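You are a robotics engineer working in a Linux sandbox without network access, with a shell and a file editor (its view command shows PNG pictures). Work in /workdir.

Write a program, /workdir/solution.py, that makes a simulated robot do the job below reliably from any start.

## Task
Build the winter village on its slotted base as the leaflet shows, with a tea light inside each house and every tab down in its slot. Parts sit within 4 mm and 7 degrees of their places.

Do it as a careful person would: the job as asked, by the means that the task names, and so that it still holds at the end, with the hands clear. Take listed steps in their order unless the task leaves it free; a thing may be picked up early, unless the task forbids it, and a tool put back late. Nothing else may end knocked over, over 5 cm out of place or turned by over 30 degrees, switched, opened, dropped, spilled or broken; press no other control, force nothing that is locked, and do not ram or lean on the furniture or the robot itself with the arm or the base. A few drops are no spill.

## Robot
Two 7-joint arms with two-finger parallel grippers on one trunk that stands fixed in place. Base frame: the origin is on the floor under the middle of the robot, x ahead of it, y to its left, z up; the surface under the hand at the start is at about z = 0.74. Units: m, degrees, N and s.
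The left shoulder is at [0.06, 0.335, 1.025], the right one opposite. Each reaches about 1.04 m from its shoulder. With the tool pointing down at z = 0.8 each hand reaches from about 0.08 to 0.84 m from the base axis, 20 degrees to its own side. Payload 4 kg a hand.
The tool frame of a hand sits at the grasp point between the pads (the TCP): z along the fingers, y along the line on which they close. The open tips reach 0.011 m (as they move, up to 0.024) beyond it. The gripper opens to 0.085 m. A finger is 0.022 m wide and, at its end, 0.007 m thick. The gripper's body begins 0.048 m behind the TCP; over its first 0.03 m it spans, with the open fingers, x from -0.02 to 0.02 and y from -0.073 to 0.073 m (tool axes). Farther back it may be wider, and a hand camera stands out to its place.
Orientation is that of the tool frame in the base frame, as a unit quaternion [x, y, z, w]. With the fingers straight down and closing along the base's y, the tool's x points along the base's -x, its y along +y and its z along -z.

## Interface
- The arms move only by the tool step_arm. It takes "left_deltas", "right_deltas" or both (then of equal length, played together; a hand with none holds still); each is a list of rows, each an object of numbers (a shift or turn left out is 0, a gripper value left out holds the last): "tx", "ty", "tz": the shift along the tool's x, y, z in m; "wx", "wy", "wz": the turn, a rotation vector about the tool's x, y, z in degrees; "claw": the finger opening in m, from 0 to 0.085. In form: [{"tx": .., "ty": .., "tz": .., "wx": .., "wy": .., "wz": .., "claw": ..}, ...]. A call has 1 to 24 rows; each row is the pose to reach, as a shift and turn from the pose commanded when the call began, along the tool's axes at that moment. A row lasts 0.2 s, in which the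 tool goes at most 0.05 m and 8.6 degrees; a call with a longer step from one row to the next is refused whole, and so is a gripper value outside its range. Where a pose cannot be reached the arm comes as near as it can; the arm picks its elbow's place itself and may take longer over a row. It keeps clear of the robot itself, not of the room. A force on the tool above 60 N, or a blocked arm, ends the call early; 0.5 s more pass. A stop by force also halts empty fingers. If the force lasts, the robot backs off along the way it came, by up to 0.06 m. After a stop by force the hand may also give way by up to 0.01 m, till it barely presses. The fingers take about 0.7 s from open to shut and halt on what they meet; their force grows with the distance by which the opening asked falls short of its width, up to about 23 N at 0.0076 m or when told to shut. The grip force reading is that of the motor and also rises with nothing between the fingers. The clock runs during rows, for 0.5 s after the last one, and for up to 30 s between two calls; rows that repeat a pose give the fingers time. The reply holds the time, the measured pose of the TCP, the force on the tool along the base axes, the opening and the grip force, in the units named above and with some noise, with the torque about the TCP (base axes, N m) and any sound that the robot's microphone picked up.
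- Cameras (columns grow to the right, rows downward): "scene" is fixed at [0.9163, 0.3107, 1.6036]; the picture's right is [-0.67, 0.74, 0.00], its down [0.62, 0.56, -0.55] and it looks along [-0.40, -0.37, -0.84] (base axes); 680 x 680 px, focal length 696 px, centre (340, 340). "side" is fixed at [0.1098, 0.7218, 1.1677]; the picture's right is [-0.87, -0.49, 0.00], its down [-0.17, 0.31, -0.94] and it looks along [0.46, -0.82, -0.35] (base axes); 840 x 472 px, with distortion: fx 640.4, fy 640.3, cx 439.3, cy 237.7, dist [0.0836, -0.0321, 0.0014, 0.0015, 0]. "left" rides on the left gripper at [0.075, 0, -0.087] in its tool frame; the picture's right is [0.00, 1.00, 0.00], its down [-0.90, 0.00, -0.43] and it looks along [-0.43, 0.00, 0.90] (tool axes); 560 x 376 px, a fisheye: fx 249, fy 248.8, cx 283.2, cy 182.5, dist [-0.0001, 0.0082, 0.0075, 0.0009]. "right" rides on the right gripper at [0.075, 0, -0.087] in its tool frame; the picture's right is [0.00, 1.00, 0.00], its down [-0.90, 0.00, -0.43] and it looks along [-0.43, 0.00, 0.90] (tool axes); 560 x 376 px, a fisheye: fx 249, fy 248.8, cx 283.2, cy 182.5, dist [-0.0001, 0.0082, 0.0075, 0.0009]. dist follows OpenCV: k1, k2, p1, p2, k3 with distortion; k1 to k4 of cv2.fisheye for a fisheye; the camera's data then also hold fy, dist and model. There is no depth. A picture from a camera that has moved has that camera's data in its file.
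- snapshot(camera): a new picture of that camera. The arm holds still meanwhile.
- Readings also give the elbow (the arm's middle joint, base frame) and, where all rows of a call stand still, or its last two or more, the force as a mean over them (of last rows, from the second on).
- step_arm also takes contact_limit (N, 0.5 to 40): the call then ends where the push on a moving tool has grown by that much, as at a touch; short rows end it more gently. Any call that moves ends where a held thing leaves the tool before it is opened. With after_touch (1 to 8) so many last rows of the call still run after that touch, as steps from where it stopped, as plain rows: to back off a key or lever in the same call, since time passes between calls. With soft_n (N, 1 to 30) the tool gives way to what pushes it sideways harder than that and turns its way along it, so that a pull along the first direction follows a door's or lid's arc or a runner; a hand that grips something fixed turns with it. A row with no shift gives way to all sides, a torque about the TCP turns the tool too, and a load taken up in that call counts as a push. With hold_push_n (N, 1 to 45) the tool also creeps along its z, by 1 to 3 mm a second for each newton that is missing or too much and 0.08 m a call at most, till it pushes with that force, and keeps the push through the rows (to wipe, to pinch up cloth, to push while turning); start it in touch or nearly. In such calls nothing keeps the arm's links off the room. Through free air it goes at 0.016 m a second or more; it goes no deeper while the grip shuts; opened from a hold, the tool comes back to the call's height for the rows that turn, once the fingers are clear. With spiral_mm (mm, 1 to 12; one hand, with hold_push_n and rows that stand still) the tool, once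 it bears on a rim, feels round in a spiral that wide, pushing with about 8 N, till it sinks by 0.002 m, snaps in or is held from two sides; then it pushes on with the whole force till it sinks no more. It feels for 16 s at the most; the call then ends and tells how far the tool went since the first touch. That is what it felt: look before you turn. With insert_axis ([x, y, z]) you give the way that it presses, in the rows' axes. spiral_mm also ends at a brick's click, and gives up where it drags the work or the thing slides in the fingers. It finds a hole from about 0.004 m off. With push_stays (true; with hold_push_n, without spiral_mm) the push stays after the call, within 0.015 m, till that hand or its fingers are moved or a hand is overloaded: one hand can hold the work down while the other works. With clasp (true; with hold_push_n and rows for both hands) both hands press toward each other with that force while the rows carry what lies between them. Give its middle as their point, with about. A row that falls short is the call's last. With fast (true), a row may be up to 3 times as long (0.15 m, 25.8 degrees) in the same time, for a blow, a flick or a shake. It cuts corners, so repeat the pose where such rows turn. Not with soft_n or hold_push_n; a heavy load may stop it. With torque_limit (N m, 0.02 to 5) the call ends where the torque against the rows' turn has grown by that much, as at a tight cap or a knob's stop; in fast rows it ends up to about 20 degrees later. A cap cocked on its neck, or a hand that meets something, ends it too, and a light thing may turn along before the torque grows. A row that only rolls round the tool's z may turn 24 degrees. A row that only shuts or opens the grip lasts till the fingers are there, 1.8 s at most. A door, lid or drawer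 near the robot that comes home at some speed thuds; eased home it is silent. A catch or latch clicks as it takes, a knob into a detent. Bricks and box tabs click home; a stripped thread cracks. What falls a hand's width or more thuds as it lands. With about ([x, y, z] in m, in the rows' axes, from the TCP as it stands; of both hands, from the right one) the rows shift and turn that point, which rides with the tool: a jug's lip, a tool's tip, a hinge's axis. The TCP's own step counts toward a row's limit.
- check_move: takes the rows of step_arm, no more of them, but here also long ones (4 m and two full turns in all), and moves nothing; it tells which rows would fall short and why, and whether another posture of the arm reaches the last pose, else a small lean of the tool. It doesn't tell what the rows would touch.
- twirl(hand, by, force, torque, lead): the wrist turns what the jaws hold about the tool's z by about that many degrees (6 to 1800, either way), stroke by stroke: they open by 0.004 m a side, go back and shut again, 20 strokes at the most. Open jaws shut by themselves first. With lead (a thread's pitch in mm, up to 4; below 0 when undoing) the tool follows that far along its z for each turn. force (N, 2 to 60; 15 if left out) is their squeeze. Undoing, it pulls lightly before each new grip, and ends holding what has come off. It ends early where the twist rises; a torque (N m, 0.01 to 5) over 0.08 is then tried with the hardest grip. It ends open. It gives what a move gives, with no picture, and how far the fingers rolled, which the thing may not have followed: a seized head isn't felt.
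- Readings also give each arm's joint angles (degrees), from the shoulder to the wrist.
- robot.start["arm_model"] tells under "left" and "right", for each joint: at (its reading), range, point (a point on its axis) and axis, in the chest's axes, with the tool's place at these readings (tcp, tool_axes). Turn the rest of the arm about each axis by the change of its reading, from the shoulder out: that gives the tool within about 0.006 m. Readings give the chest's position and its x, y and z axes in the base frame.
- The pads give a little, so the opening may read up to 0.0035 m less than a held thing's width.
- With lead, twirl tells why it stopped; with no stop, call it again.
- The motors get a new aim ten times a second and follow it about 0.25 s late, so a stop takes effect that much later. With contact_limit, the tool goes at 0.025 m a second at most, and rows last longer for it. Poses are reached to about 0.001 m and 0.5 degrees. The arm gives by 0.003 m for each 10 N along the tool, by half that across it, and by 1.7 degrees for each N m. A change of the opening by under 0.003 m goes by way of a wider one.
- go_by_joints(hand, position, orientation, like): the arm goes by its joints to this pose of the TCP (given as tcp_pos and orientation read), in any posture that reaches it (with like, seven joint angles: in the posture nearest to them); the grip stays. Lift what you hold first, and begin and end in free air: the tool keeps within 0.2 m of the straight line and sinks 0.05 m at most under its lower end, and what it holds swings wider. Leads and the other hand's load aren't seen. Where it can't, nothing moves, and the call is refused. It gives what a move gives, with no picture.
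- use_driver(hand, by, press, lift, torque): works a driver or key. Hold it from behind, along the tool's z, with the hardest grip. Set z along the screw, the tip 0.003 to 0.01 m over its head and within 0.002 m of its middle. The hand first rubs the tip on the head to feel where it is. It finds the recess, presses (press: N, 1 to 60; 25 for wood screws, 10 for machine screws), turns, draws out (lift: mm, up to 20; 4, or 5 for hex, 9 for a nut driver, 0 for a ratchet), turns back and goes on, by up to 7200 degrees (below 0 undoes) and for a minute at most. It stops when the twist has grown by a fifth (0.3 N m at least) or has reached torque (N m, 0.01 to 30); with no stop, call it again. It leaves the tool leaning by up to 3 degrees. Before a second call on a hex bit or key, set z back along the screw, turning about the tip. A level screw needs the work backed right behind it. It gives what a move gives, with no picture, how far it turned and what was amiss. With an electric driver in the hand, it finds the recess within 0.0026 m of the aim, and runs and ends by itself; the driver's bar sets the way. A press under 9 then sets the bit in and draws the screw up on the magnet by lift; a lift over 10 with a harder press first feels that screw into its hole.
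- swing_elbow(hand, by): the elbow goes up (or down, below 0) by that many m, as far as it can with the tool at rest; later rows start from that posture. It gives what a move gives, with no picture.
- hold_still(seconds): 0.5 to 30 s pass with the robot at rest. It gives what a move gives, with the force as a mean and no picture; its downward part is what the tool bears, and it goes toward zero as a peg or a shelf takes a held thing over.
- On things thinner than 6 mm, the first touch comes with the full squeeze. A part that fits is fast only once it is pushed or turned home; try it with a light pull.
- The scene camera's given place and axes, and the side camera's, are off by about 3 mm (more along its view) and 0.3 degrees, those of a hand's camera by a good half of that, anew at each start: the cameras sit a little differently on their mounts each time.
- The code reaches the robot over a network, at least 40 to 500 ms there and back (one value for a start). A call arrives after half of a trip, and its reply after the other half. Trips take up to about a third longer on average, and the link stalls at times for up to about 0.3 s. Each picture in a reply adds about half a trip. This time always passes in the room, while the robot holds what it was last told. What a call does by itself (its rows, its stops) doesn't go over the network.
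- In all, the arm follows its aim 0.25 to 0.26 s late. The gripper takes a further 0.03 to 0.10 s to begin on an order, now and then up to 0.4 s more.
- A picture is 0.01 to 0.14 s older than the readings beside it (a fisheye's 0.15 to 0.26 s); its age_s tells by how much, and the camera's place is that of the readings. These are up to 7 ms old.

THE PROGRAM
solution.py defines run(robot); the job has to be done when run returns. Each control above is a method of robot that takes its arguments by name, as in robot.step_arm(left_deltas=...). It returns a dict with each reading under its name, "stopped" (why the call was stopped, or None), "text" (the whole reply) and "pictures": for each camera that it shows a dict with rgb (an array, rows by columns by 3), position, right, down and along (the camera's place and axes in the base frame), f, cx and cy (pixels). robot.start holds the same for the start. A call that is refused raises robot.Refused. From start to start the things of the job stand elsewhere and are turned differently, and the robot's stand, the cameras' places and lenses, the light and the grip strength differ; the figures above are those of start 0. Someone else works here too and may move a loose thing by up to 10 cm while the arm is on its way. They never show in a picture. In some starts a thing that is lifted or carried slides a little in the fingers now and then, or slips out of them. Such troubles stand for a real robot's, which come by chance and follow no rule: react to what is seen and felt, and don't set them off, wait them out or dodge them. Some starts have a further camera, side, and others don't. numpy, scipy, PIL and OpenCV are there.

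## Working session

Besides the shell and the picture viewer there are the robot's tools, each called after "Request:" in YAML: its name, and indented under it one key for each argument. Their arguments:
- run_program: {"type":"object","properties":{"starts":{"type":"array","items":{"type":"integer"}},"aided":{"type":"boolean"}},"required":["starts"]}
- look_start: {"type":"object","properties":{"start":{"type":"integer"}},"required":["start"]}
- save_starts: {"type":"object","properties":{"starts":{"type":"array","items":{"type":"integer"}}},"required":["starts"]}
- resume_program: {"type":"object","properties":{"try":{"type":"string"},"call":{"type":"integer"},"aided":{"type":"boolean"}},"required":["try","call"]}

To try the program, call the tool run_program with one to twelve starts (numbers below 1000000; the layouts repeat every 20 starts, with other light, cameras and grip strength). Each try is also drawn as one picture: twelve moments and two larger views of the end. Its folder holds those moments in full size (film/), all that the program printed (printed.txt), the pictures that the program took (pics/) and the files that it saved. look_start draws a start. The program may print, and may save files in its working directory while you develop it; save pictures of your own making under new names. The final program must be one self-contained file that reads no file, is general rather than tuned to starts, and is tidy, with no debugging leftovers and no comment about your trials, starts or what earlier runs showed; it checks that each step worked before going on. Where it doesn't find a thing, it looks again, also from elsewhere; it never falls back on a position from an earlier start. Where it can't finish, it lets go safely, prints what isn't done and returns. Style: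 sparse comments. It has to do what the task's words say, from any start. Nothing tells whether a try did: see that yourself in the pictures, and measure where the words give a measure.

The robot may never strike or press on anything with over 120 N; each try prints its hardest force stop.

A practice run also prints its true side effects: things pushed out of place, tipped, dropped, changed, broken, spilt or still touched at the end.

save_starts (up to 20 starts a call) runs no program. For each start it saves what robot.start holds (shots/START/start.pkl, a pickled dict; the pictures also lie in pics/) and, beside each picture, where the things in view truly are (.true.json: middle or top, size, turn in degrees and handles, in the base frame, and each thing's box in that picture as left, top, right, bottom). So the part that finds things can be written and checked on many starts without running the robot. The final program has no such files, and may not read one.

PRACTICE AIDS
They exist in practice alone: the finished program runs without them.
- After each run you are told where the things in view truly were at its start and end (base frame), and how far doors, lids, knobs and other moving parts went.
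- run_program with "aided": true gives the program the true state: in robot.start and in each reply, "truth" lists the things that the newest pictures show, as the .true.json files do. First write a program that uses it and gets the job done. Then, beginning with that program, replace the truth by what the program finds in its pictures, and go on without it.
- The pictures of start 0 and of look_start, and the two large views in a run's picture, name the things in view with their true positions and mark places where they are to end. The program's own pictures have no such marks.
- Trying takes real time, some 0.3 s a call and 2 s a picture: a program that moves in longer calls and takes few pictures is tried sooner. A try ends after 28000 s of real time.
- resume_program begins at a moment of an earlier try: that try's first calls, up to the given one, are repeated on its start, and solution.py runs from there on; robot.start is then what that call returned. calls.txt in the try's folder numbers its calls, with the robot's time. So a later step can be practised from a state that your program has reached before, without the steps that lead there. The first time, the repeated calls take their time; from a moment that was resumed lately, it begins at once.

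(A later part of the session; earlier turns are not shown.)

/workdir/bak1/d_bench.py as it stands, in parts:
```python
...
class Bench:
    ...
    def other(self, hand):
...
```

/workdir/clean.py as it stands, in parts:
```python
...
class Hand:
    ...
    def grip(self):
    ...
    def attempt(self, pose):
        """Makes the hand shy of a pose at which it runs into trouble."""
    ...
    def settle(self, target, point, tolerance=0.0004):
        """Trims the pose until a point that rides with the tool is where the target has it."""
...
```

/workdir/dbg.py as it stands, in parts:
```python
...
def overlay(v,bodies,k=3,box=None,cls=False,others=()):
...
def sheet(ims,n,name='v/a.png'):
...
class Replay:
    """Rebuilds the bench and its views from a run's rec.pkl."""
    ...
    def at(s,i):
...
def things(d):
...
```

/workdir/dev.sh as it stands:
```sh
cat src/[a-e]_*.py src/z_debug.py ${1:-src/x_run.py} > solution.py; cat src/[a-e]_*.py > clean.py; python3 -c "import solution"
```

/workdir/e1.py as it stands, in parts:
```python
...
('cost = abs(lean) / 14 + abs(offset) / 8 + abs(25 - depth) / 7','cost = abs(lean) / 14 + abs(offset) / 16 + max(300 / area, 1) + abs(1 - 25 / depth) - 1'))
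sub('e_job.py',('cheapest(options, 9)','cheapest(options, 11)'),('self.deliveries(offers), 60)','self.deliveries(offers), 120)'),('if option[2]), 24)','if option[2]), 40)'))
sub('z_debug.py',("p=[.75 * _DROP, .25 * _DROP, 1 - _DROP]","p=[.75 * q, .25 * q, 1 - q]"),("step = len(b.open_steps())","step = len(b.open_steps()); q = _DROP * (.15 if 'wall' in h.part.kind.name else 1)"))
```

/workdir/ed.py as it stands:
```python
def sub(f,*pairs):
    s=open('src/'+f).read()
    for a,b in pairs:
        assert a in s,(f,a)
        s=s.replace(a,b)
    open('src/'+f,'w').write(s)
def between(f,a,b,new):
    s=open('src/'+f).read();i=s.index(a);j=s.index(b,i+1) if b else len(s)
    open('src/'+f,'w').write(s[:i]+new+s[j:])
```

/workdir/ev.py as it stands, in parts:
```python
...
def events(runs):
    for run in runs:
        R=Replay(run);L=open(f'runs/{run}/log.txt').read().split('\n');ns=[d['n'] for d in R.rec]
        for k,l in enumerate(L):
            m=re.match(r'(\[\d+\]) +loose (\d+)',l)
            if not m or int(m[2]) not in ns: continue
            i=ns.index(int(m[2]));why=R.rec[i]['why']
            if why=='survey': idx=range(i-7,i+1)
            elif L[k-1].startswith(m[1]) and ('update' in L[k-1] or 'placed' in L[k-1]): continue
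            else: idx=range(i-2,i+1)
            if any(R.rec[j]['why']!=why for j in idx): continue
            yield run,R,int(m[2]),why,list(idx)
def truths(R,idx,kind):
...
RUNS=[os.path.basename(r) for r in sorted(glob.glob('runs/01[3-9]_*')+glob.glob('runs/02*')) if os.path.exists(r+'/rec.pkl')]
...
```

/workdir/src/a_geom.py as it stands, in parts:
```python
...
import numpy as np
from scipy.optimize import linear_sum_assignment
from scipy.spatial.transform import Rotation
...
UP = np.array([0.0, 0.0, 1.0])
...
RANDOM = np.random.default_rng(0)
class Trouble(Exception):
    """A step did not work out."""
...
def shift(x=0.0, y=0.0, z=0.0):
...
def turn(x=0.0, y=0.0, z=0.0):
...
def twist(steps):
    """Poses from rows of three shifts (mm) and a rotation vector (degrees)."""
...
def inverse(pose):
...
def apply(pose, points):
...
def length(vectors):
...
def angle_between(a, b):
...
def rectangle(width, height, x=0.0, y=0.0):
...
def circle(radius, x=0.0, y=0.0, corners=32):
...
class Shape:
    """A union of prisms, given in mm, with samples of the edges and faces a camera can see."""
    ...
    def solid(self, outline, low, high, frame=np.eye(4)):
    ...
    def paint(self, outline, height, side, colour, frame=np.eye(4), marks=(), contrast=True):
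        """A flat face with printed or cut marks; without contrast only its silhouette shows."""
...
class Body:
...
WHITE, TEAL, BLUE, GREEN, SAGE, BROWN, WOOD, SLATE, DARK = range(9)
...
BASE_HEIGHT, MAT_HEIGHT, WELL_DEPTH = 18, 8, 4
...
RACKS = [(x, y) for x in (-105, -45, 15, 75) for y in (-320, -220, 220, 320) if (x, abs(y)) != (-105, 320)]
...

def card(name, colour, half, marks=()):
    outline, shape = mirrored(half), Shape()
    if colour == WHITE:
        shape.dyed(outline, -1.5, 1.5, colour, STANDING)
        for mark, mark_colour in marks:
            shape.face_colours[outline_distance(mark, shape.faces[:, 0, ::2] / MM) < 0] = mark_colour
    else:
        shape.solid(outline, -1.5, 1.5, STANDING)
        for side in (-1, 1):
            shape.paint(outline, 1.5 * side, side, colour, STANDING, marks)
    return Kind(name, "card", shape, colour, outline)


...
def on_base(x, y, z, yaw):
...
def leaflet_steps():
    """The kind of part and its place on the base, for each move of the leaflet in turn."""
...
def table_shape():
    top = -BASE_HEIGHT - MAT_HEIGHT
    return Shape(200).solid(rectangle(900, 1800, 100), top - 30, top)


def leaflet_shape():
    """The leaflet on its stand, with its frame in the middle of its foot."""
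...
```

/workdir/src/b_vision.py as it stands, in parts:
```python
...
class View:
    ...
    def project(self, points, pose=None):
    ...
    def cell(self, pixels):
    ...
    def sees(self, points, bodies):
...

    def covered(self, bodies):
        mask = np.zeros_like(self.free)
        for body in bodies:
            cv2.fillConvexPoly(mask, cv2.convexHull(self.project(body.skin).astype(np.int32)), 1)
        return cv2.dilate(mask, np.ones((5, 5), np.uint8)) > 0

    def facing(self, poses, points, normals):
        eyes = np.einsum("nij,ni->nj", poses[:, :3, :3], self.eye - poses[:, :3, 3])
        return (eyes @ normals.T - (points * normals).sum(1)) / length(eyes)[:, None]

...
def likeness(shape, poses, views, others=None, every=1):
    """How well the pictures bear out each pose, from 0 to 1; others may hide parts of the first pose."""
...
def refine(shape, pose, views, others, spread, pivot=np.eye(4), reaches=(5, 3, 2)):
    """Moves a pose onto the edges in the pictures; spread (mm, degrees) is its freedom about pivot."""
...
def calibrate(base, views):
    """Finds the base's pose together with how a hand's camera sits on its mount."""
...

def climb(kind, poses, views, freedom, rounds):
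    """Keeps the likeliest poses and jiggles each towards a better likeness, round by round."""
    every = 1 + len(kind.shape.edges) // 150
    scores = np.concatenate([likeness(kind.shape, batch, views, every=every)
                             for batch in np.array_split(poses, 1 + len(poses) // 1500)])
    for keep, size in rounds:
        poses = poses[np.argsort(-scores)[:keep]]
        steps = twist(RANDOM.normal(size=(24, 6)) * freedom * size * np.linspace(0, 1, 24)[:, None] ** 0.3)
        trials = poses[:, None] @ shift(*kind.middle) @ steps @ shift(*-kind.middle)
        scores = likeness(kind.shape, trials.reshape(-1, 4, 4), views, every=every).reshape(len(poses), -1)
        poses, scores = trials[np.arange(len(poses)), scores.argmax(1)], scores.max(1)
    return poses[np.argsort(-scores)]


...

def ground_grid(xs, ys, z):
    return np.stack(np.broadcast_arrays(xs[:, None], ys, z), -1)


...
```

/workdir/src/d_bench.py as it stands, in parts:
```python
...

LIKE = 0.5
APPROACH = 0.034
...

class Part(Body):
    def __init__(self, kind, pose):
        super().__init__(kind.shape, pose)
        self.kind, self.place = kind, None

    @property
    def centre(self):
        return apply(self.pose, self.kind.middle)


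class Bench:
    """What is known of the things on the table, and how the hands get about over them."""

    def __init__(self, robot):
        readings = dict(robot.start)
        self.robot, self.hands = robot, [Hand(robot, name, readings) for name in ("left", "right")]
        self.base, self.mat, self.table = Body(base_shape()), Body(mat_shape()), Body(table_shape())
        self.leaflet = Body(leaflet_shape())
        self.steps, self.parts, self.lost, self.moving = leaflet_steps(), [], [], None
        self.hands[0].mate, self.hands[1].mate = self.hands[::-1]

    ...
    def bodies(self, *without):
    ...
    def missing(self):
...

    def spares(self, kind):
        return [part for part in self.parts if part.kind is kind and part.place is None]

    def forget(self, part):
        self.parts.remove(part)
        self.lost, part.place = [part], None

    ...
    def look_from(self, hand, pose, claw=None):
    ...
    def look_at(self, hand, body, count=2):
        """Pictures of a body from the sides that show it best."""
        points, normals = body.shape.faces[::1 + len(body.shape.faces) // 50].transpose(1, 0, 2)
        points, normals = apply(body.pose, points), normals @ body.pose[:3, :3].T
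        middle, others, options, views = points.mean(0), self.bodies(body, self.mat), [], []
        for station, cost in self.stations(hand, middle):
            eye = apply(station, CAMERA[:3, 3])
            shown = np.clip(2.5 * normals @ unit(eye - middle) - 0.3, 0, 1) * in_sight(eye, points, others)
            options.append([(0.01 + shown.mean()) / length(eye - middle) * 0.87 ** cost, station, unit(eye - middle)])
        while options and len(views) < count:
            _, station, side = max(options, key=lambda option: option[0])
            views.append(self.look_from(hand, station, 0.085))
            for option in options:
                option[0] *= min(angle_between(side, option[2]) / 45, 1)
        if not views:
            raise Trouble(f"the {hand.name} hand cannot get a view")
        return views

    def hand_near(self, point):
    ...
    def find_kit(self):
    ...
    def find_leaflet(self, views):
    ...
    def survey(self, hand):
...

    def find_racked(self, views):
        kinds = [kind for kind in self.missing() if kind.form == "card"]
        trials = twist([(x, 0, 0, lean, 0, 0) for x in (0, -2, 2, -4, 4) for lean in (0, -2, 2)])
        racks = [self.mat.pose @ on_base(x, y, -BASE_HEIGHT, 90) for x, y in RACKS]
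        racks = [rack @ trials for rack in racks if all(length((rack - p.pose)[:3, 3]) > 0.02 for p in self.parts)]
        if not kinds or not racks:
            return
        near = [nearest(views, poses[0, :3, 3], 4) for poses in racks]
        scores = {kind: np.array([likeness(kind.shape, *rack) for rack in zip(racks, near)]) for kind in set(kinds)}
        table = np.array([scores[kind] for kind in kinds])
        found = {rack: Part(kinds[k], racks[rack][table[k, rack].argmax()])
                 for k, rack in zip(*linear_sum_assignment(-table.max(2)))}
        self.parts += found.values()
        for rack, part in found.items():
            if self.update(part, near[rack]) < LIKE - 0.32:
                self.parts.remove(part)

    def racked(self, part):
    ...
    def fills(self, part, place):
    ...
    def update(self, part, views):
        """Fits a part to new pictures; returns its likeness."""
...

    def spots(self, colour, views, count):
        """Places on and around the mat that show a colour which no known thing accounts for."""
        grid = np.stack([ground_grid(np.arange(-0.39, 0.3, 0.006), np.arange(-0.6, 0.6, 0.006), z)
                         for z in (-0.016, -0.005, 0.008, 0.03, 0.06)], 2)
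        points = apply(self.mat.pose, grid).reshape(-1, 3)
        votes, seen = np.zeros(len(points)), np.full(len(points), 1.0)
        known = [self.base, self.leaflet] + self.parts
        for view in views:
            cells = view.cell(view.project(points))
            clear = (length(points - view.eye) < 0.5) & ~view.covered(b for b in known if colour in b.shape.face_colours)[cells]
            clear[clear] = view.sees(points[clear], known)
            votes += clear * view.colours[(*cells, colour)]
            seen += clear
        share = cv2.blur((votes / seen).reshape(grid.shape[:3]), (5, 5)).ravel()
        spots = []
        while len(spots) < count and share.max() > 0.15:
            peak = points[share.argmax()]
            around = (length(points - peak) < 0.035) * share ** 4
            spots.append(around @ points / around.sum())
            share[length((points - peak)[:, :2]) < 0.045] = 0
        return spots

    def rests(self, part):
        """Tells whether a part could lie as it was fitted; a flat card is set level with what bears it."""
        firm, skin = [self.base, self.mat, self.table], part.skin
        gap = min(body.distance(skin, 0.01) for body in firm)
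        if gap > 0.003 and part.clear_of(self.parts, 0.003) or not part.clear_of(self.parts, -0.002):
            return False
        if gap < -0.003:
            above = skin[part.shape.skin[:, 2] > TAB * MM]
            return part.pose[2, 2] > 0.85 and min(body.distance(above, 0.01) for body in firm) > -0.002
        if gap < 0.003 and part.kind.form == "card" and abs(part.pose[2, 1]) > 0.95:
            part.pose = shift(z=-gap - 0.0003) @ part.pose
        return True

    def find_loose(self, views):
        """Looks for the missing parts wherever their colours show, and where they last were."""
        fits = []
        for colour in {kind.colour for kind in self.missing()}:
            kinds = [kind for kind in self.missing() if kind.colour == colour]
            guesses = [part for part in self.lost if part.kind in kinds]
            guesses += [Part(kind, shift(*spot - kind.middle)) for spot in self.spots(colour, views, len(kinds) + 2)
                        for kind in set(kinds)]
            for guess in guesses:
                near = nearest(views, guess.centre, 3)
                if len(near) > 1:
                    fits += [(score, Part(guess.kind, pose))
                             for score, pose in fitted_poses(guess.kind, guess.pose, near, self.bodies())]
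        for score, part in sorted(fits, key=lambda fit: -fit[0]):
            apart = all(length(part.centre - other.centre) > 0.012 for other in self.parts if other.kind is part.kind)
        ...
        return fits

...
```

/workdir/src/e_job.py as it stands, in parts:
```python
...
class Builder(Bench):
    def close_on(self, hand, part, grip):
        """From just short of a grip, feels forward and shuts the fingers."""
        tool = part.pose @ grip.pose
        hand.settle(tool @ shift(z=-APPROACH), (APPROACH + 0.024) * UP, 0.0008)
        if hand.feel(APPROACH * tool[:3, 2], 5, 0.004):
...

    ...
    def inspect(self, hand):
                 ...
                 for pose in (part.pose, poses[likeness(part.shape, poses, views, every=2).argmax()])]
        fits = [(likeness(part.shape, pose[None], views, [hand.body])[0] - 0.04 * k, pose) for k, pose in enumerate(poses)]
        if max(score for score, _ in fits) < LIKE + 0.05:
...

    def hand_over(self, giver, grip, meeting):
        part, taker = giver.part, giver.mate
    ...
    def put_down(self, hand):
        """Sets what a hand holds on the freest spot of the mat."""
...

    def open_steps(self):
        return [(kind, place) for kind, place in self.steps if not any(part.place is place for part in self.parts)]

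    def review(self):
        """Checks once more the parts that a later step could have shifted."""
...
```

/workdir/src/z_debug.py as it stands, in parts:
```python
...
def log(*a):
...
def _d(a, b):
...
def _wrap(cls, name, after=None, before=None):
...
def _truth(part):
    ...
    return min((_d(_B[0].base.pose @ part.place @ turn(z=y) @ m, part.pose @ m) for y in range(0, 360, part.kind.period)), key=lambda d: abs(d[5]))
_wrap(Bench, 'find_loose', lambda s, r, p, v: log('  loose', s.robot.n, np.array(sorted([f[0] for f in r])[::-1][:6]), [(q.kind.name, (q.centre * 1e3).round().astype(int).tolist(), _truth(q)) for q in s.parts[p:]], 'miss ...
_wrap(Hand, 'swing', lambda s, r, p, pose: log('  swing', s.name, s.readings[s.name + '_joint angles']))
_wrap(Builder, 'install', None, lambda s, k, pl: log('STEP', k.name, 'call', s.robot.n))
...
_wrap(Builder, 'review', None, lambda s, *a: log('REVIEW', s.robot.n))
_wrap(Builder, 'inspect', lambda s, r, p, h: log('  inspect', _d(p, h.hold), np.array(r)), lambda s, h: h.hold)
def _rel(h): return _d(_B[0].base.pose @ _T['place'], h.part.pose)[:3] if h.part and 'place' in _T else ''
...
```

```bash
cd /workdir && python3 - <<'E'
from ed import *
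sub('a_geom.py',("return Shape(200).solid(rectangle(900, 1800, 100), top - 30, top)","return Shape(200).solid(rectangle(800, 1800, 130), top - 30, top)"))
between('b_vision.py',"    def covered(self, bodies):","    def facing(",'''    def unexplained(self, bodies):
        """The colours, without those that the bodies account for."""
        masks = np.zeros((DARK + 1,) + self.free.shape, np.uint8)
        for body in bodies:
            hull = cv2.convexHull(self.project(body.skin).astype(np.int32))
            for colour in set(body.shape.face_colours):
                cv2.polylines(cv2.fillConvexPoly(masks[colour], hull, 1), [hull], True, 1, 5)
        return self.colours * (np.dstack(masks) == 0)

''')
between('b_vision.py',"def climb(","def ground_grid(",'''def climb(shape, poses, views, pivot):
    """Keeps the likeliest poses and jiggles each towards a better likeness, round by round."""
    every = 1 + len(shape.edges) // 150
    scores = np.concatenate([likeness(shape, batch, views, every=every) for batch in np.array_split(poses, 8)])
    for keep, size in (96, 1), (64, 0.9), (48, 0.7), (32, 0.6), (24, 0.45), (16, 0.3), (12, 0.2):
        poses = poses[np.argsort(-scores)[:keep]]
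        steps = RANDOM.normal(size=(24, 6)) * (5, 5, 5, 10, 10, 10) * size * np.linspace(0, 1, 24)[:, None] ** 0.3
        trials = poses[:, None] @ shift(*pivot) @ twist(steps) @ shift(*-pivot)
        scores = likeness(shape, trials.reshape(-1, 4, 4), views, every=every).reshape(len(poses), -1)
        poses, scores = trials[np.arange(len(poses)), scores.argmax(1)], scores.max(1)
    return poses[np.argsort(-scores)]


def poses_around(kind, point, pivot, views):
    """The likeliest poses of a part, turned any way, that has its pivot near a point."""
    level = [turn(z=yaw) @ turn(x=90 * (kind.form == "card")) for yaw in RANDOM.uniform(0, 360, 1500)]
    turns = Rotation.random(9000, RANDOM).as_rotvec(degrees=True)
    poses = np.vstack([level, twist(np.c_[0 * turns, turns])])
    poses[:, :3, 3] = point + RANDOM.normal(size=(len(poses), 3)) * (0.005, 0.005, 0.007)
    return list(climb(kind.shape, poses @ shift(*-pivot), views, pivot)[:6])


def fit(kind, pose, views, others):
    """A part fitted freely to the pictures, with its likeness."""
    part = Part(kind, refine(kind.shape, pose, views, others, [3, 3, 3, 5, 5, 5], shift(*kind.middle), (4, 2, 2)))
    part.score = likeness(kind.shape, part.pose[None], views, others)[0]
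    return part


''')
between('d_bench.py',"class Part(Body):","class Bench:","")
sub('a_geom.py',('''def card(name, colour''','''class Part(Body):
    def __init__(self, kind, pose):
        super().__init__(kind.shape, pose)
        self.kind, self.place, self.score = kind, None, 0.0

    @property
    def centre(self):
        return apply(self.pose, self.kind.middle)


def card(name, colour'''))
between('d_bench.py',"LIKE = 0.5","class Bench:",'''FAINT, LIKE, SURE = 0.3, 0.5, 0.72
APPROACH = 0.034
TRIES = 12
SEARCHED = np.stack([ground_grid(np.arange(-0.26, 0.3, 0.006), np.arange(-0.6, 0.6, 0.006), z)
                     for z in (-0.016, -0.005, 0.006, 0.022, 0.04, 0.065)], 2)
OVER_BASE = (abs(SEARCHED - 0.03 * UP) < (0.07, 0.15, 0.03)).all(-1)


def nearest(views, point, count):
    return sorted((view for view in views if view.sees(point[None], [])[0]),
                  key=lambda view: length(view.eye - point))[:count]


def peaks(shares, count):
    points, shares = SEARCHED.reshape(-1, 3), np.maximum(shares, 0).ravel()
    for _ in range(count):
        if shares.max() > 0.12:
            peak = points[shares.argmax()]
            around = (length(points - peak) < 0.035) * shares ** 4
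            yield around @ points / around.sum()
            shares[length((points - peak)[:, :2]) < 0.045] = 0


def distinct(parts, spacing):
    kept = []
    for part in parts:
        if all(length(part.centre - other.centre) > spacing for other in kept):
            kept.append(part)
    return kept


''')
sub('d_bench.py',('''        self.leaflet = Body(leaflet_shape())
        self.steps, self.parts, self.lost, self.moving = leaflet_steps(), [], [], None
''','''        self.leaflet, self.scenery = Body(leaflet_shape()), 0.0
        self.steps, self.parts, self.last_seen, self.moving = leaflet_steps(), [], {}, None
'''),('''        self.lost, part.place = [part], None''','''        self.last_seen[part.kind], part.place = part.centre, None'''),
('''        while options and len(views) < count:
            _, station, side = max(options, key=lambda option: option[0])
            views.append(self.look_from(hand, station, 0.085))
            for option in options:
                option[0] *= min(angle_between(side, option[2]) / 45, 1)
        if not views:
            raise Trouble(f"the {hand.name} hand cannot get a view")
        return views
''','''        for _ in options[:count + 3]:
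            _, station, side = max(options, key=lambda option: option[0])
            with suppress(Trouble), hand.attempt(station):
                views.append(self.look_from(hand, station, 0.085))
            if len(views) == count:
                return views
            for option in options:
                option[0] *= min(angle_between(side, option[2]) / 45, 1)
        raise Trouble(f"the {hand.name} hand cannot get a view")
'''),
('''    def find_racked(self, views):
        kinds = [kind for kind in self.missing() if kind.form == "card"]
        trials = twist([(x, 0, 0, lean, 0, 0) for x in (0, -2, 2, -4, 4) for lean in (0, -2, 2)])
        racks = [self.mat.pose @ on_base(x, y, -BASE_HEIGHT, 90) for x, y in RACKS]
        racks = [rack @ trials for rack in racks if all(length((rack - p.pose)[:3, 3]) > 0.02 for p in self.parts)]
        if not kinds or not racks:
            return
        near = [nearest(views, poses[0, :3, 3], 4) for poses in racks]
''','''    def rack_poses(self, reach):
        """For each empty rack, the poses of a card that stands in it up to reach mm off its middle."""
        trials = twist([(x, 0, 0, lean, 0, 0) for x in range(-reach, reach + 1, 2) for lean in range(-4, 5, 2)])
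        racks = [self.mat.pose @ on_base(x, y, -BASE_HEIGHT, 90) for x, y in RACKS]
        return [rack @ trials for rack in racks if all(length((rack - p.pose)[:3, 3]) > 0.02 for p in self.parts)]

    def find_racked(self, views):
        kinds, racks = [kind for kind in self.missing() if kind.form == "card"], self.rack_poses(4)
        near = [nearest(views, poses[0, :3, 3], 4) for poses in racks]
'''),('< LIKE - 0.32:','< FAINT - 0.12:'))
between('d_bench.py',"    def spots(self","    def rests(",'''    def strays(self, views):
        """How much of each colour shows at the searched points without a known thing to account for it."""
        points, known = apply(self.mat.pose, SEARCHED), [self.base, self.leaflet] + self.parts
        votes, seen = 0.0, 1.0
        for view in views:
            clear = length(points - view.eye) < 0.5
            clear[clear] = view.sees(points[clear], known)
            votes += clear[..., None] * view.unexplained(known)[view.cell(view.project(points))]
            seen += clear[..., None]
        return uniform_filter(votes / seen, (5, 5, 1, 1)) - self.scenery

''')
sub('a_geom.py',("from scipy.optimize","from scipy.ndimage import uniform_filter\nfrom scipy.optimize"))
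between('d_bench.py',"    def find_loose(self",None,'''    def spots(self, kind, strays, count):
        """Where the colours of a part show, each with the middle of that colour on the part."""
        shape = kind.shape
        for colour in sorted(set(shape.face_colours)):
            # On the white base, a white part shows only by its flame, chimney or scarf.
            weight = 1 if colour == kind.colour else 4 * OVER_BASE * (kind.colour == WHITE)
            for peak in peaks(strays[..., colour] * weight, count if colour == kind.colour else 2):
                yield apply(self.mat.pose, peak), shape.faces[shape.face_colours == colour, 0].mean(0)

    def sightings(self, kinds, views, lead=None):
        """Unknown parts that the pictures may show, the likeliest first; given a lead, only those close to it."""
        strays, found = self.strays(views), []

        def showing(point):
            near = nearest(views, point, 3)
            return near if len(near) > 1 and (not lead or length(point - lead.centre) < 0.06) else None
        for kind in dict.fromkeys(kinds):
            poses, spots = ([lead.pose], [(lead.centre, kind.middle)]) if lead else ([], [])
            for point, pivot in *spots, *self.spots(kind, strays, len(kinds) + 2):
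                if near := showing(point):
                    poses += poses_around(kind, point, pivot, near)
            for trials in self.rack_poses(30) if kind.form == "card" else ():
                if near := showing(trials[:, :3, 3].mean(0) + kind.middle):
                    poses.append(trials[likeness(kind.shape, trials, near).argmax()])
            for pose in poses:
                if near := showing(apply(pose, kind.middle)):
                    found.append(fit(kind, pose, near, self.bodies()))
        for part in found:
            part.score -= 0.2 * (part.score > FAINT and not self.rests(part))
        return sorted((part for part in found if part.score > FAINT), key=lambda part: -part.score)

    def locate(self, hand, part):
        """Looks closely at a part, and around it if it is not in its rack or place."""
        views = self.look_at(hand, part)
        if self.update(part, views) > LIKE - 0.1:
            if self.racked(part) if part.place is None else self.fills(part, part.place):
                return part
        self.forget(part)
        for found in self.sightings([part.kind], views, part):
            if found.score > LIKE - 0.05:
                self.parts.append(found)
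                return found
        raise Trouble(f"the {part.kind.name} is not where it was")

    def leads(self, kind):
        """What resembles a missing part: first around where it last was, then all over the table."""
        if kind in self.last_seen:
            area = Body(Shape(6).paint(circle(50), 0, 1, WHITE),
                        shift(*self.last_seen[kind][:2], self.base.pose[2, 3] + 0.002))
            with suppress(Trouble):
                views = self.look_at(self.hand_near(area.pose[:3, 3]), area, 3)
                yield from distinct(self.sightings([kind], views), 0.04)[:2]
        views = [view for hand in self.hands for view in self.survey(hand)]
        yield from distinct(self.sightings([kind], views), 0.04)[:4]

    def seek(self, kind):
        best = Part(kind, None)
        for lead in self.leads(kind):
            with suppress(Trouble):
                views = self.look_at(self.hand_near(lead.centre), lead, 3)
                best = max([best] + self.sightings([kind], views, lead), key=lambda part: part.score)
            if best.score > SURE or best.score > LIKE and self.racked(best):
                break
        if best.score > LIKE:
            self.parts.append(best)

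    def take_stock(self):
        self.find_kit()
        close, views = [], []
        for hand in self.hands:
            close += self.calibrate(hand)
            views += self.survey(hand)
        self.find_leaflet(close[::2] + views)
        self.find_racked(views)
        for part in distinct(self.sightings(self.missing(), views), 0.03):
            if part.kind in self.missing() and part.score > SURE:
                self.parts.append(part)
        for kind in self.missing():
            self.seek(kind)
        self.scenery = self.strays(views)
''')
between('e_job.py',"        fits = [(likeness(part.shape, pose[None], views, [hand.body])","    def hand_over(",'''        fits = [(likeness(part.shape, pose[None], views, [hand.body])[0] - doubt, pose)
                for pose, doubt in zip(poses, (0, 0.04))]
        if max(score for score, _ in fits) < LIKE + 0.05:
            for pose in poses_around(part.kind, part.centre, part.kind.middle, views):
                turned = fit(part.kind, pose, views, [hand.body])
                fits.append((turned.score - 0.15, turned.pose))
        part.score, part.pose = max(fits, key=lambda option: option[0])
        hand.hold = inverse(hand.pose) @ part.pose
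        if part.score < FAINT:
            self.put_down(hand)
            raise Trouble(f"the {part.kind.name} is not seen in the fingers")

''')
sub('e_job.py',("        tool = part.pose @ grip.pose\n        hand.settle(","        tool = part.pose @ grip.pose @ shift(z=0.0015 * grip.flush)\n        hand.settle("))
sub('z_debug.py',("_wrap(Builder, 'inspect', lambda s, r, p, h: log('  inspect', _d(p, h.hold), np.array(r))","_wrap(Builder, 'inspect', lambda s, r, p, h: log('  inspect', _d(p, h.hold), '%.2f' % h.part.score)"))
between('z_debug.py',"_wrap(Bench, 'find_loose'","_wrap(Hand, 'swing'","""_wrap(Bench, 'sightings', lambda s, r, p, k, v, lead=None: log('  close' if lead else '  loose', s.robot.n, [('%.2f' % q.score, (q.centre * 1e3).round().astype(int).tolist(), _truth(q)) for q in distinct(r, .03)[:len(k) + 1]], '%.0fs' % (_time.time() - p)), lambda *a: _time.time())
""")
E
sh dev.sh; cat > t_s.py <<'E'
from ev import *
import sys,time
part=int(sys.argv[1]);only=sys.argv[2:];seen=set();cnt=0
for run,R,n,why,idx in events([r for r in RUNS if not only or r in only][part::2]):
    views=None;R.at(idx[-1]);b=R.b;M=b.missing();t0=time.time()
    if len(M)>3:
        R.at(idx[-1]+1);leaf=b.leaflet.pose;views=[R.at(j) for j in idx];b.leaflet.pose=leaf;b.find_racked(views);M=b.missing()
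        S=distinct(b.sightings(M,views),.03)
        for p in S:
            if p.kind in b.missing() and p.score>SURE: b.parts.append(p)
        t1=time.time();b.scenery=b.strays(views)
        print(run,'START',len(M),[(p.kind.name[:6],round(float(p.score),2)) for p in S[:7]],[k.name for k in b.missing()],'%.0f+%.0fs'%(t1-t0,time.time()-t1),flush=True);continue
    key=(run,why,str([(k.name,[(np.round(t['centre'],2).tolist()) for t in truths(R,idx,k)]) for k in M]),n if M[0].name in('fence','bear') and n%4==1 else 0)
    if key in seen: continue
    seen.add(key);views=[R.at(j) for j in idx];k=M[0]
    T=[(t['centre'],t['tilt']) for t in truths(R,idx,k)]
    if run=='014_start0' and k.name=='fence': T=[(apply(b.mat.pose,[-.103,-.225,.001]),3)]
    if run=='014_start18' and k.name=='bear': T=[(apply(b.mat.pose,[-.032,.039,.002]),90)]
    S=distinct(b.sightings([k],views),.04)
    def err(p): return min([length(apply(p.pose,[0,0,k.height/2])-c)*1e3+abs(t-angle_between(p.pose[:3,2],UP))/4 for c,t in T],default=-1)
    print(run,n,why[0],k.name,'OK' if S and 0<=err(S[0])<5 else 'lead' if any(0<=err(p)<45 for p in S[:2]) else 'MISS' if T else '?',['%.2f e%.0f'%(p.score,err(p)) for p in S[:4]],'%.0fs'%(time.time()-t0),flush=True)
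E
export OMP_NUM_THREADS=1 OPENBLAS_NUM_THREADS=1; time (python3 t_s.py 0 >s0.txt 2>&1 & python3 t_s.py 1 >s1.txt 2>&1; wait); cat s0.txt s1.txt | grep -c ' OK '; cat s0.txt s1.txt | grep -v ' OK ' | cut -c1-200
```

```text
63
013_start0 85 l tea light MISS ['0.47 e232', '0.35 e121'] 3s
013_start0 152 l tea light MISS [] 0s
014_start0 745 l blue roof MISS [] 8s
014_start0 774 s blue roof MISS ['0.39 e656', '0.35 e650'] 9s
014_start0 1497 l fence lead ['0.51 e447', '0.46 e7'] 2s
014_start13 88 l tea light MISS ['0.37 e112'] 2s
014_start13 113 s tea light MISS ['0.46 e686', '0.42 e194', '0.40 e671', '0.30 e221'] 8s
014_start18 1368 l fence ? ['0.74 e-1', '0.53 e-1', '0.43 e-1', '0.33 e-1'] 5s
014_start18 1608 l bear MISS ['0.46 e657'] 6s
013_start17 1028 s short fir crown lead ['0.50 e5'] 7s
014_start12 77 l tea light lead ['0.75 e38'] 4s
014_start12 157 l tea light MISS ['0.39 e391'] 2s
014_start12 185 s tea light MISS ['0.49 e587', '0.42 e584', '0.39 e116'] 9s
014_start17 152 l tea light MISS ['0.42 e196', '0.33 e96'] 4s
014_start17 180 s tea light MISS ['0.67 e585', '0.52 e302', '0.37 e585', '0.35 e118'] 10s
014_start2 721 l short fir foot lead ['0.64 e7'] 3s
014_start2 1045 l bear ? ['0.82 e-1', '0.59 e-1', '0.36 e-1'] 7s
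014_start2 1071 l bear ? ['0.81 e-1', '0.62 e-1', '0.50 e-1'] 6s
real	4m42.986s
user	7m36.816s
sys	0m6.079s
```

```bash
cd /workdir && sed -i "s/if why=='survey': idx=range(i-7,i+1)/if why=='survey': idx=[j for j in R.idx('survey') if j<=i][-8:]/" ev.py && cat > t_w.py <<'E'
from ev import *
ims=[]
for run,nn in (('014_start13',88),('014_start17',152),('014_start12',157),('014_start0',745),('014_start18',1608)):
  for _,R,n,why,idx in events([run]):
    if n!=nn: continue
    views=[R.at(j) for j in idx];b=R.b;k=b.missing()[0];T=truths(R,idx,k);c=np.array(T[0]['centre']) if T else apply(b.mat.pose,[-.032,.039,.002])
    S=b.strays(views);near=length(apply(b.mat.pose,SEARCHED)-c)<.025
    print(run,S[near].max(0),[( (p-c)*1e3).round() for p,_ in b.spots(k,S,3)], [v.sees(c[None],[])[0] for v in views])
    v=max(views,key=lambda v:-length(v.project(c)-v.centre))
    ims+=[overlay(v,[],3,(c,50)),overlay(v,[],3,(c,50),True)]
sheet(ims[::2]+ims[1::2],5)
E
python3 t_w.py
```

```text
014_start13 [0.   0.02 0.07 0.   0.01 0.03 0.15 0.08 0.16] [array([-179., -298.,   49.]), array([-141., -309.,   49.]), array([-242., -219.,   49.]), array([62., 94., 23.]), array([  66., -153.,   -4.])] [np.True_, np.True_, np.True_]
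014_start17 [0.   0.01 0.01 0.   0.   0.02 0.18 0.02 0.1 ] [array([-178., -480.,   50.]), array([-207., -529.,   26.]), array([  23., -431.,   26.]), array([ 38., -98.,  18.]), array([-85., 178.,  25.])] [np.True_, np.True_, np.True_]
014_start12 [0.19 0.02 0.08 0.   0.01 0.03 0.18 0.23 0.13] [array([-301., -223.,   47.]), array([-147., -447.,   47.]), array([-152.,  301.,   47.]), array([-93., 167.,  19.]), array([-11., 167.,   9.])] [np.True_, np.True_, np.True_]
014_start0 [0.17 0.01 0.13 0.   0.01 0.   0.07 0.1  0.03] [array([-37., 358.,   9.]), array([-193.,  325.,    9.]), array([-85., 368.,   9.]), array([-15.,  74., -43.]), array([-19., -94., -29.])] [np.True_, np.True_, np.True_]
014_start18 [0. 0. 0. 0. 0. 0. 0. 0. 0.] [array([  84., -636.,   -6.]), array([ -23., -628.,  -11.]), array([  43., -607.,   62.])] [np.False_, np.False_, np.False_]
```

View /workdir/v/a.png

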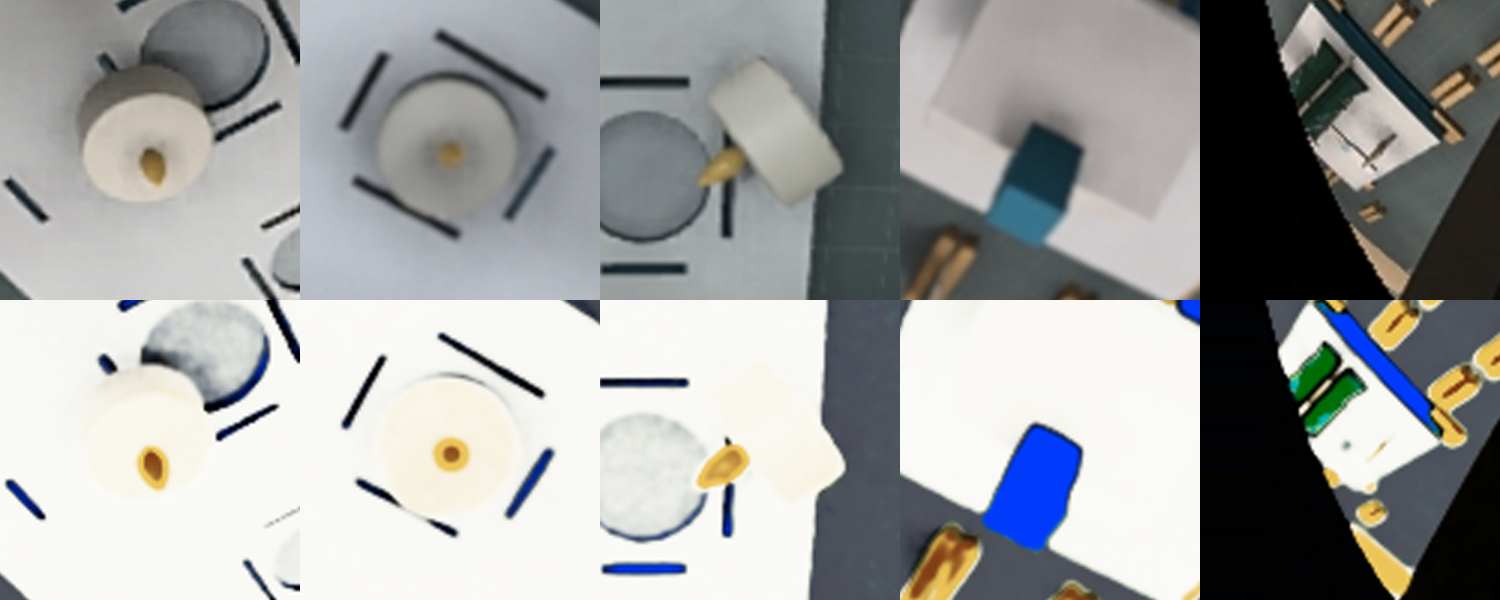

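```bash
cd /workdir && python3 - <<'E'
from ed import *
sub('d_bench.py',("0.04, 0.065)], 2)","0.04, 0.062, 0.085)], 2)"),
("OVER_BASE = (abs(SEARCHED - 0.03 * UP) < (0.07, 0.15, 0.03)).all(-1)","OVER_BASE = (abs(SEARCHED - 0.05 * UP) < (0.07, 0.15, 0.05)).all(-1)"),
("shares.max() > 0.12","shares.max() > 0.06"),
("        votes, seen = 0.0, 1.0\n","        votes, seen = 0.0, 0.5\n"),
('''            votes += clear[..., None] * view.unexplained(known)[view.cell(view.project(points))]
            seen += clear[..., None]
        return uniform_filter(votes / seen, (5, 5, 1, 1)) - self.scenery
''','''            colours = view.unexplained(known)[view.cell(view.project(points))]
            votes += clear[..., None] * np.cbrt(uniform_filter(colours, (5, 5, 1, 1)))
            seen += clear[..., None]
        # The roots favour what all the pictures agree on over what one of them shows strongly.
        return (votes / seen) ** 3 - self.scenery
'''),
('''            for pose in poses:
                if near := showing(apply''','''            poses += [self.base.pose @ place for wanted, place in self.open_steps() if wanted is kind]
            for pose in poses:
                if near := showing(apply'''),
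('''    def spares(self, kind):''','''    def open_steps(self):
        return [(kind, place) for kind, place in self.steps if not any(part.place is place for part in self.parts)]

    def spares(self, kind):'''))
between('e_job.py',"    def open_steps(","    def review(","")
E
sh dev.sh; export OMP_NUM_THREADS=1 OPENBLAS_NUM_THREADS=1; time (python3 t_s.py 0 >s0.txt 2>&1 & python3 t_s.py 1 >s1.txt 2>&1; wait); cat s0.txt s1.txt | grep -c ' OK '; cat s0.txt s1.txt | grep -v ' OK ' | cut -c1-200
```

```text
65
013_start0 START 4 [('tea li', 0.88), ('blue r', 0.84), ('teal r', 0.83), ('tea li', 0.75), ('tea li', 0.7), ('tea li', 0.6), ('tea li', 0.43)] [] 45+2s
013_start0 85 l tea light MISS ['0.49 e193', '0.44 e262'] 3s
013_start0 152 l tea light MISS [] 1s
013_start3 START 4 [('tea li', 0.88), ('tea li', 0.88), ('teal r', 0.81), ('blue r', 0.81), ('tea li', 0.69), ('tea li', 0.65), ('tea li', 0.58)] [] 45+2s
014_start0 START 4 [('tea li', 0.89), ('blue r', 0.88), ('teal r', 0.87), ('tea li', 0.75), ('tea li', 0.7), ('tea li', 0.68), ('tea li', 0.59)] [] 47+2s
014_start0 246 s blue side wall lead ['0.66 e345', '0.60 e1', '0.30 e45'] 6s
014_start0 1497 l fence lead ['0.54 e441', '0.46 e7'] 3s
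014_start13 START 4 [('blue r', 0.84), ('tea li', 0.83), ('teal r', 0.81), ('tea li', 0.76), ('tea li', 0.67), ('tea li', 0.61), ('teal r', 0.37)] [] 43+1s
014_start13 88 l tea light lead ['0.53 e92', '0.37 e28'] 1s
014_start18 START 4 [('tea li', 0.84), ('tea li', 0.83), ('teal r', 0.78), ('blue r', 0.76), ('tea li', 0.68), ('tea li', 0.62), ('tea li', 0.61)] [] 42+1s
014_start18 372 s blue gable wall lead ['0.77 e5'] 6s
014_start18 1368 l fence ? ['0.74 e-1', '0.52 e-1', '0.33 e-1', '0.33 e-1'] 4s
014_start18 1608 l bear MISS ['0.33 e661'] 3s
013_start17 START 4 [('blue r', 0.85), ('teal r', 0.85), ('tea li', 0.83), ('tea li', 0.74), ('tea li', 0.69), ('tea li', 0.68), ('tea li', 0.48)] [] 48+1s
013_start9 START 4 [('blue r', 0.85), ('tea li', 0.81), ('teal r', 0.79), ('tea li', 0.78), ('tea li', 0.68), ('tea li', 0.59), ('tea li', 0.57)] [] 48+2s
014_start12 START 4 [('teal r', 0.88), ('blue r', 0.84), ('tea li', 0.83), ('tea li', 0.81), ('tea li', 0.68), ('tea li', 0.57), ('tea li', 0.48)] [] 46+2s
014_start12 77 l tea light lead ['0.76 e39', '0.45 e172'] 3s
014_start12 157 l tea light MISS ['0.79 e111', '0.57 e52', '0.41 e389'] 2s
014_start12 185 s tea light lead ['0.84 e111', '0.69 e5', '0.65 e54'] 7s
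014_start17 START 4 [('teal r', 0.86), ('blue r', 0.85), ('tea li', 0.84), ('tea li', 0.75), ('tea li', 0.71), ('tea li', 0.68), ('tea li', 0.48)] [] 45+2s
014_start17 152 l tea light lead ['0.81 e98', '0.78 e1'] 3s
014_start17 180 s tea light lead ['0.82 e98', '0.81 e1', '0.31 e571'] 7s
014_start2 START 4 [('tea li', 0.87), ('blue r', 0.87), ('teal r', 0.86), ('tea li', 0.83), ('tea li', 0.69), ('tea li', 0.66), ('tea li', 0.58)] [] 43+1s
014_start2 721 l short fir foot lead ['0.63 e5'] 3s
014_start2 1045 l bear ? ['0.82 e-1', '0.45 e-1', '0.40 e-1'] 6s
014_start2 1071 l bear ? ['0.81 e-1', '0.36 e-1', '0.33 e-1'] 5s
real	7m43.234s
user	14m12.453s
sys	0m6.176s
```

```bash
cd /workdir && cat > t_w.py <<'E'
from ev import *
ims=[]
for run,nn in (('014_start13',88),('014_start0',246)):
  for _,R,n,why,idx in events([run]):
    b=R.b
    if n<52:
        R.at(idx[-1]+1);leaf=b.leaflet.pose;views=[R.at(j) for j in idx];b.leaflet.pose=leaf;b.find_racked(views);k=R.kinds['tea light']
        for p in distinct(b.sightings([k]*4,views),.03)[:7]:
            near=nearest(views,p.centre,3);print(run,'%.2f'%p.score,apply(inverse(b.mat.pose),p.centre)*1e3,angle_between(p.pose[:3,2],UP).round())
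            if run=='014_start0': ims+=[overlay(v,[p],4,(p.centre,28)) for v in near[:2]]
        R.at(idx[-1]+1);b.scenery=b.strays(views)
    if n!=nn: continue
    views=[R.at(j) for j in idx];k=b.missing()[0];T=truths(R,idx,k);c=np.array(T[0]['centre'])
    S=b.strays(views);near=length(apply(b.mat.pose,SEARCHED)-c)<.025
    print(run,S[near].max(0),b.scenery[near].max(0),[( (p-c)*1e3).round() for p,_ in b.spots(k,S,3)])
    for p in distinct(b.sightings([k],views),.03)[:2]: print('%.2f'%p.score,apply(inverse(b.mat.pose),p.centre)*1e3)
sheet(ims[::2]+ims[1::2],len(ims)//2)
E
python3 t_w.py
```

```text
014_start13 0.82 [-196.15   19.09   -9.69] 1.0
014_start13 0.76 [-219.81  -76.89  -11.62] 18.0
014_start13 0.67 [ 21.16 -44.31   2.31] 4.0
014_start13 0.61 [23.05 52.82  4.37] 2.0
014_start13 0.52 [126.64 283.63  -6.88] 123.0
014_start13 0.48 [-156.58 -169.87  -13.44] 6.0
014_start13 0.37 [-194.61 -161.78  -13.2 ] 73.0
014_start13 [0.   0.   0.03 0.   0.   0.02 0.08 0.05 0.1 ] [0.   0.02 0.03 0.   0.   0.   0.07 0.03 0.04] [array([ 206., -326.,   69.]), array([225., 353.,  46.]), array([-154., -291.,   60.]), array([ -49., -183.,   69.]), array([  -5., -181.,   69.])]
0.53 [ 21.57 -41.74   2.86]
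0.37 [22.27 52.31  2.91]
014_start0 0.88 [-151.24  -12.91   -9.69] 2.0
014_start0 0.75 [-226.4   201.64  -13.35] 14.0
014_start0 0.70 [ 20.36 -45.23   3.89] 1.0
014_start0 0.68 [  40.13 -591.84   -1.16] 158.0
014_start0 0.59 [23.01 52.59  3.92] 4.0
014_start0 0.49 [-113.86  -97.76   -0.07] 142.0
014_start0 0.49 [-107.29   84.06  -12.7 ] 19.0
014_start0 [0.15 0.05 0.1  0.01 0.09 0.05 0.36 0.26 0.21] [0.16 0.05 0.02 0.01 0.09 0.08 0.17 0.47 0.33] [array([-0., -7., -1.]), array([ 37., -31., -21.])]
0.66 [22.11 25.71 11.66]
0.60 [  17.16 -318.26    4.82]
```

View /workdir/v/a.png

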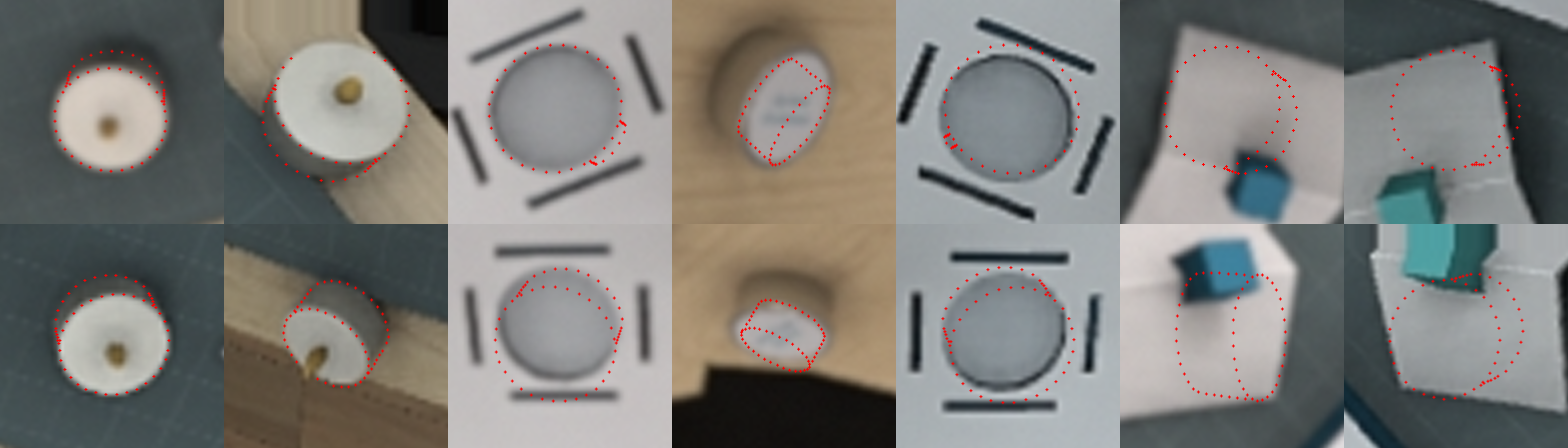

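```bash
cd /workdir && cat > t_w.py <<'E'
from ev import *
for run in RUNS:
    R=Replay(run);F=[]
    for i,d in list(enumerate(R.rec))[10:50:2]:
        v=R.at(i)
        for t in things(d):
            if 'light' in t['name'] and t['tilt']<2:
                p=np.array(t['centre'])+.008*UP
                if v.sees(p[None],[b for b in R.b.bodies() if getattr(b,'kind',R.kinds['bear']).form!='light']+[h.body for h in R.b.hands])[0] and length(p-v.eye)<.42:
                    l=np.log(v.tones[v.cell(v.project(p))]**2-.01);F.append([l[0]-l[1],l[2]-l[1],l[1]])
    F=np.array(F);print(run,len(F),np.median(F,0),np.percentile(F,10,0),np.percentile(F,90,0))
E
python3 t_w.py
```

```text
013_start0 5 [ 0.21 -0.56 -0.56] [ 0.17 -0.58 -0.67] [ 0.23 -0.38 -0.52]
013_start17 18 [ 0.19 -0.48 -0.52] [ 0.17 -0.55 -0.7 ] [ 0.21 -0.36 -0.36]
013_start3 25 [ 0.2  -0.52 -0.62] [ 0.18 -0.59 -1.09] [ 0.23 -0.44 -0.41]
013_start9 21 [ 0.21 -0.54 -0.55] [ 0.18 -0.59 -0.71] [ 0.22 -0.45 -0.35]
014_start0 17 [ 0.21 -0.55 -0.57] [ 0.18 -0.6  -0.81] [ 0.23 -0.46 -0.36]
014_start12 10 [ 0.2  -0.52 -0.58] [ 0.18 -0.59 -0.76] [ 0.22 -0.47 -0.39]
014_start13 24 [ 0.21 -0.57 -0.5 ] [ 0.15 -0.64 -0.96] [ 0.24 -0.36 -0.38]
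014_start17 11 [ 0.19 -0.47 -0.51] [ 0.17 -0.53 -0.64] [ 0.21 -0.38 -0.35]
014_start18 28 [ 0.21 -0.55 -0.61] [ 0.17 -0.6  -0.89] [ 0.22 -0.44 -0.38]
014_start2 20 [ 0.2  -0.52 -0.64] [ 0.16 -0.59 -0.73] [ 0.23 -0.4  -0.41]
```

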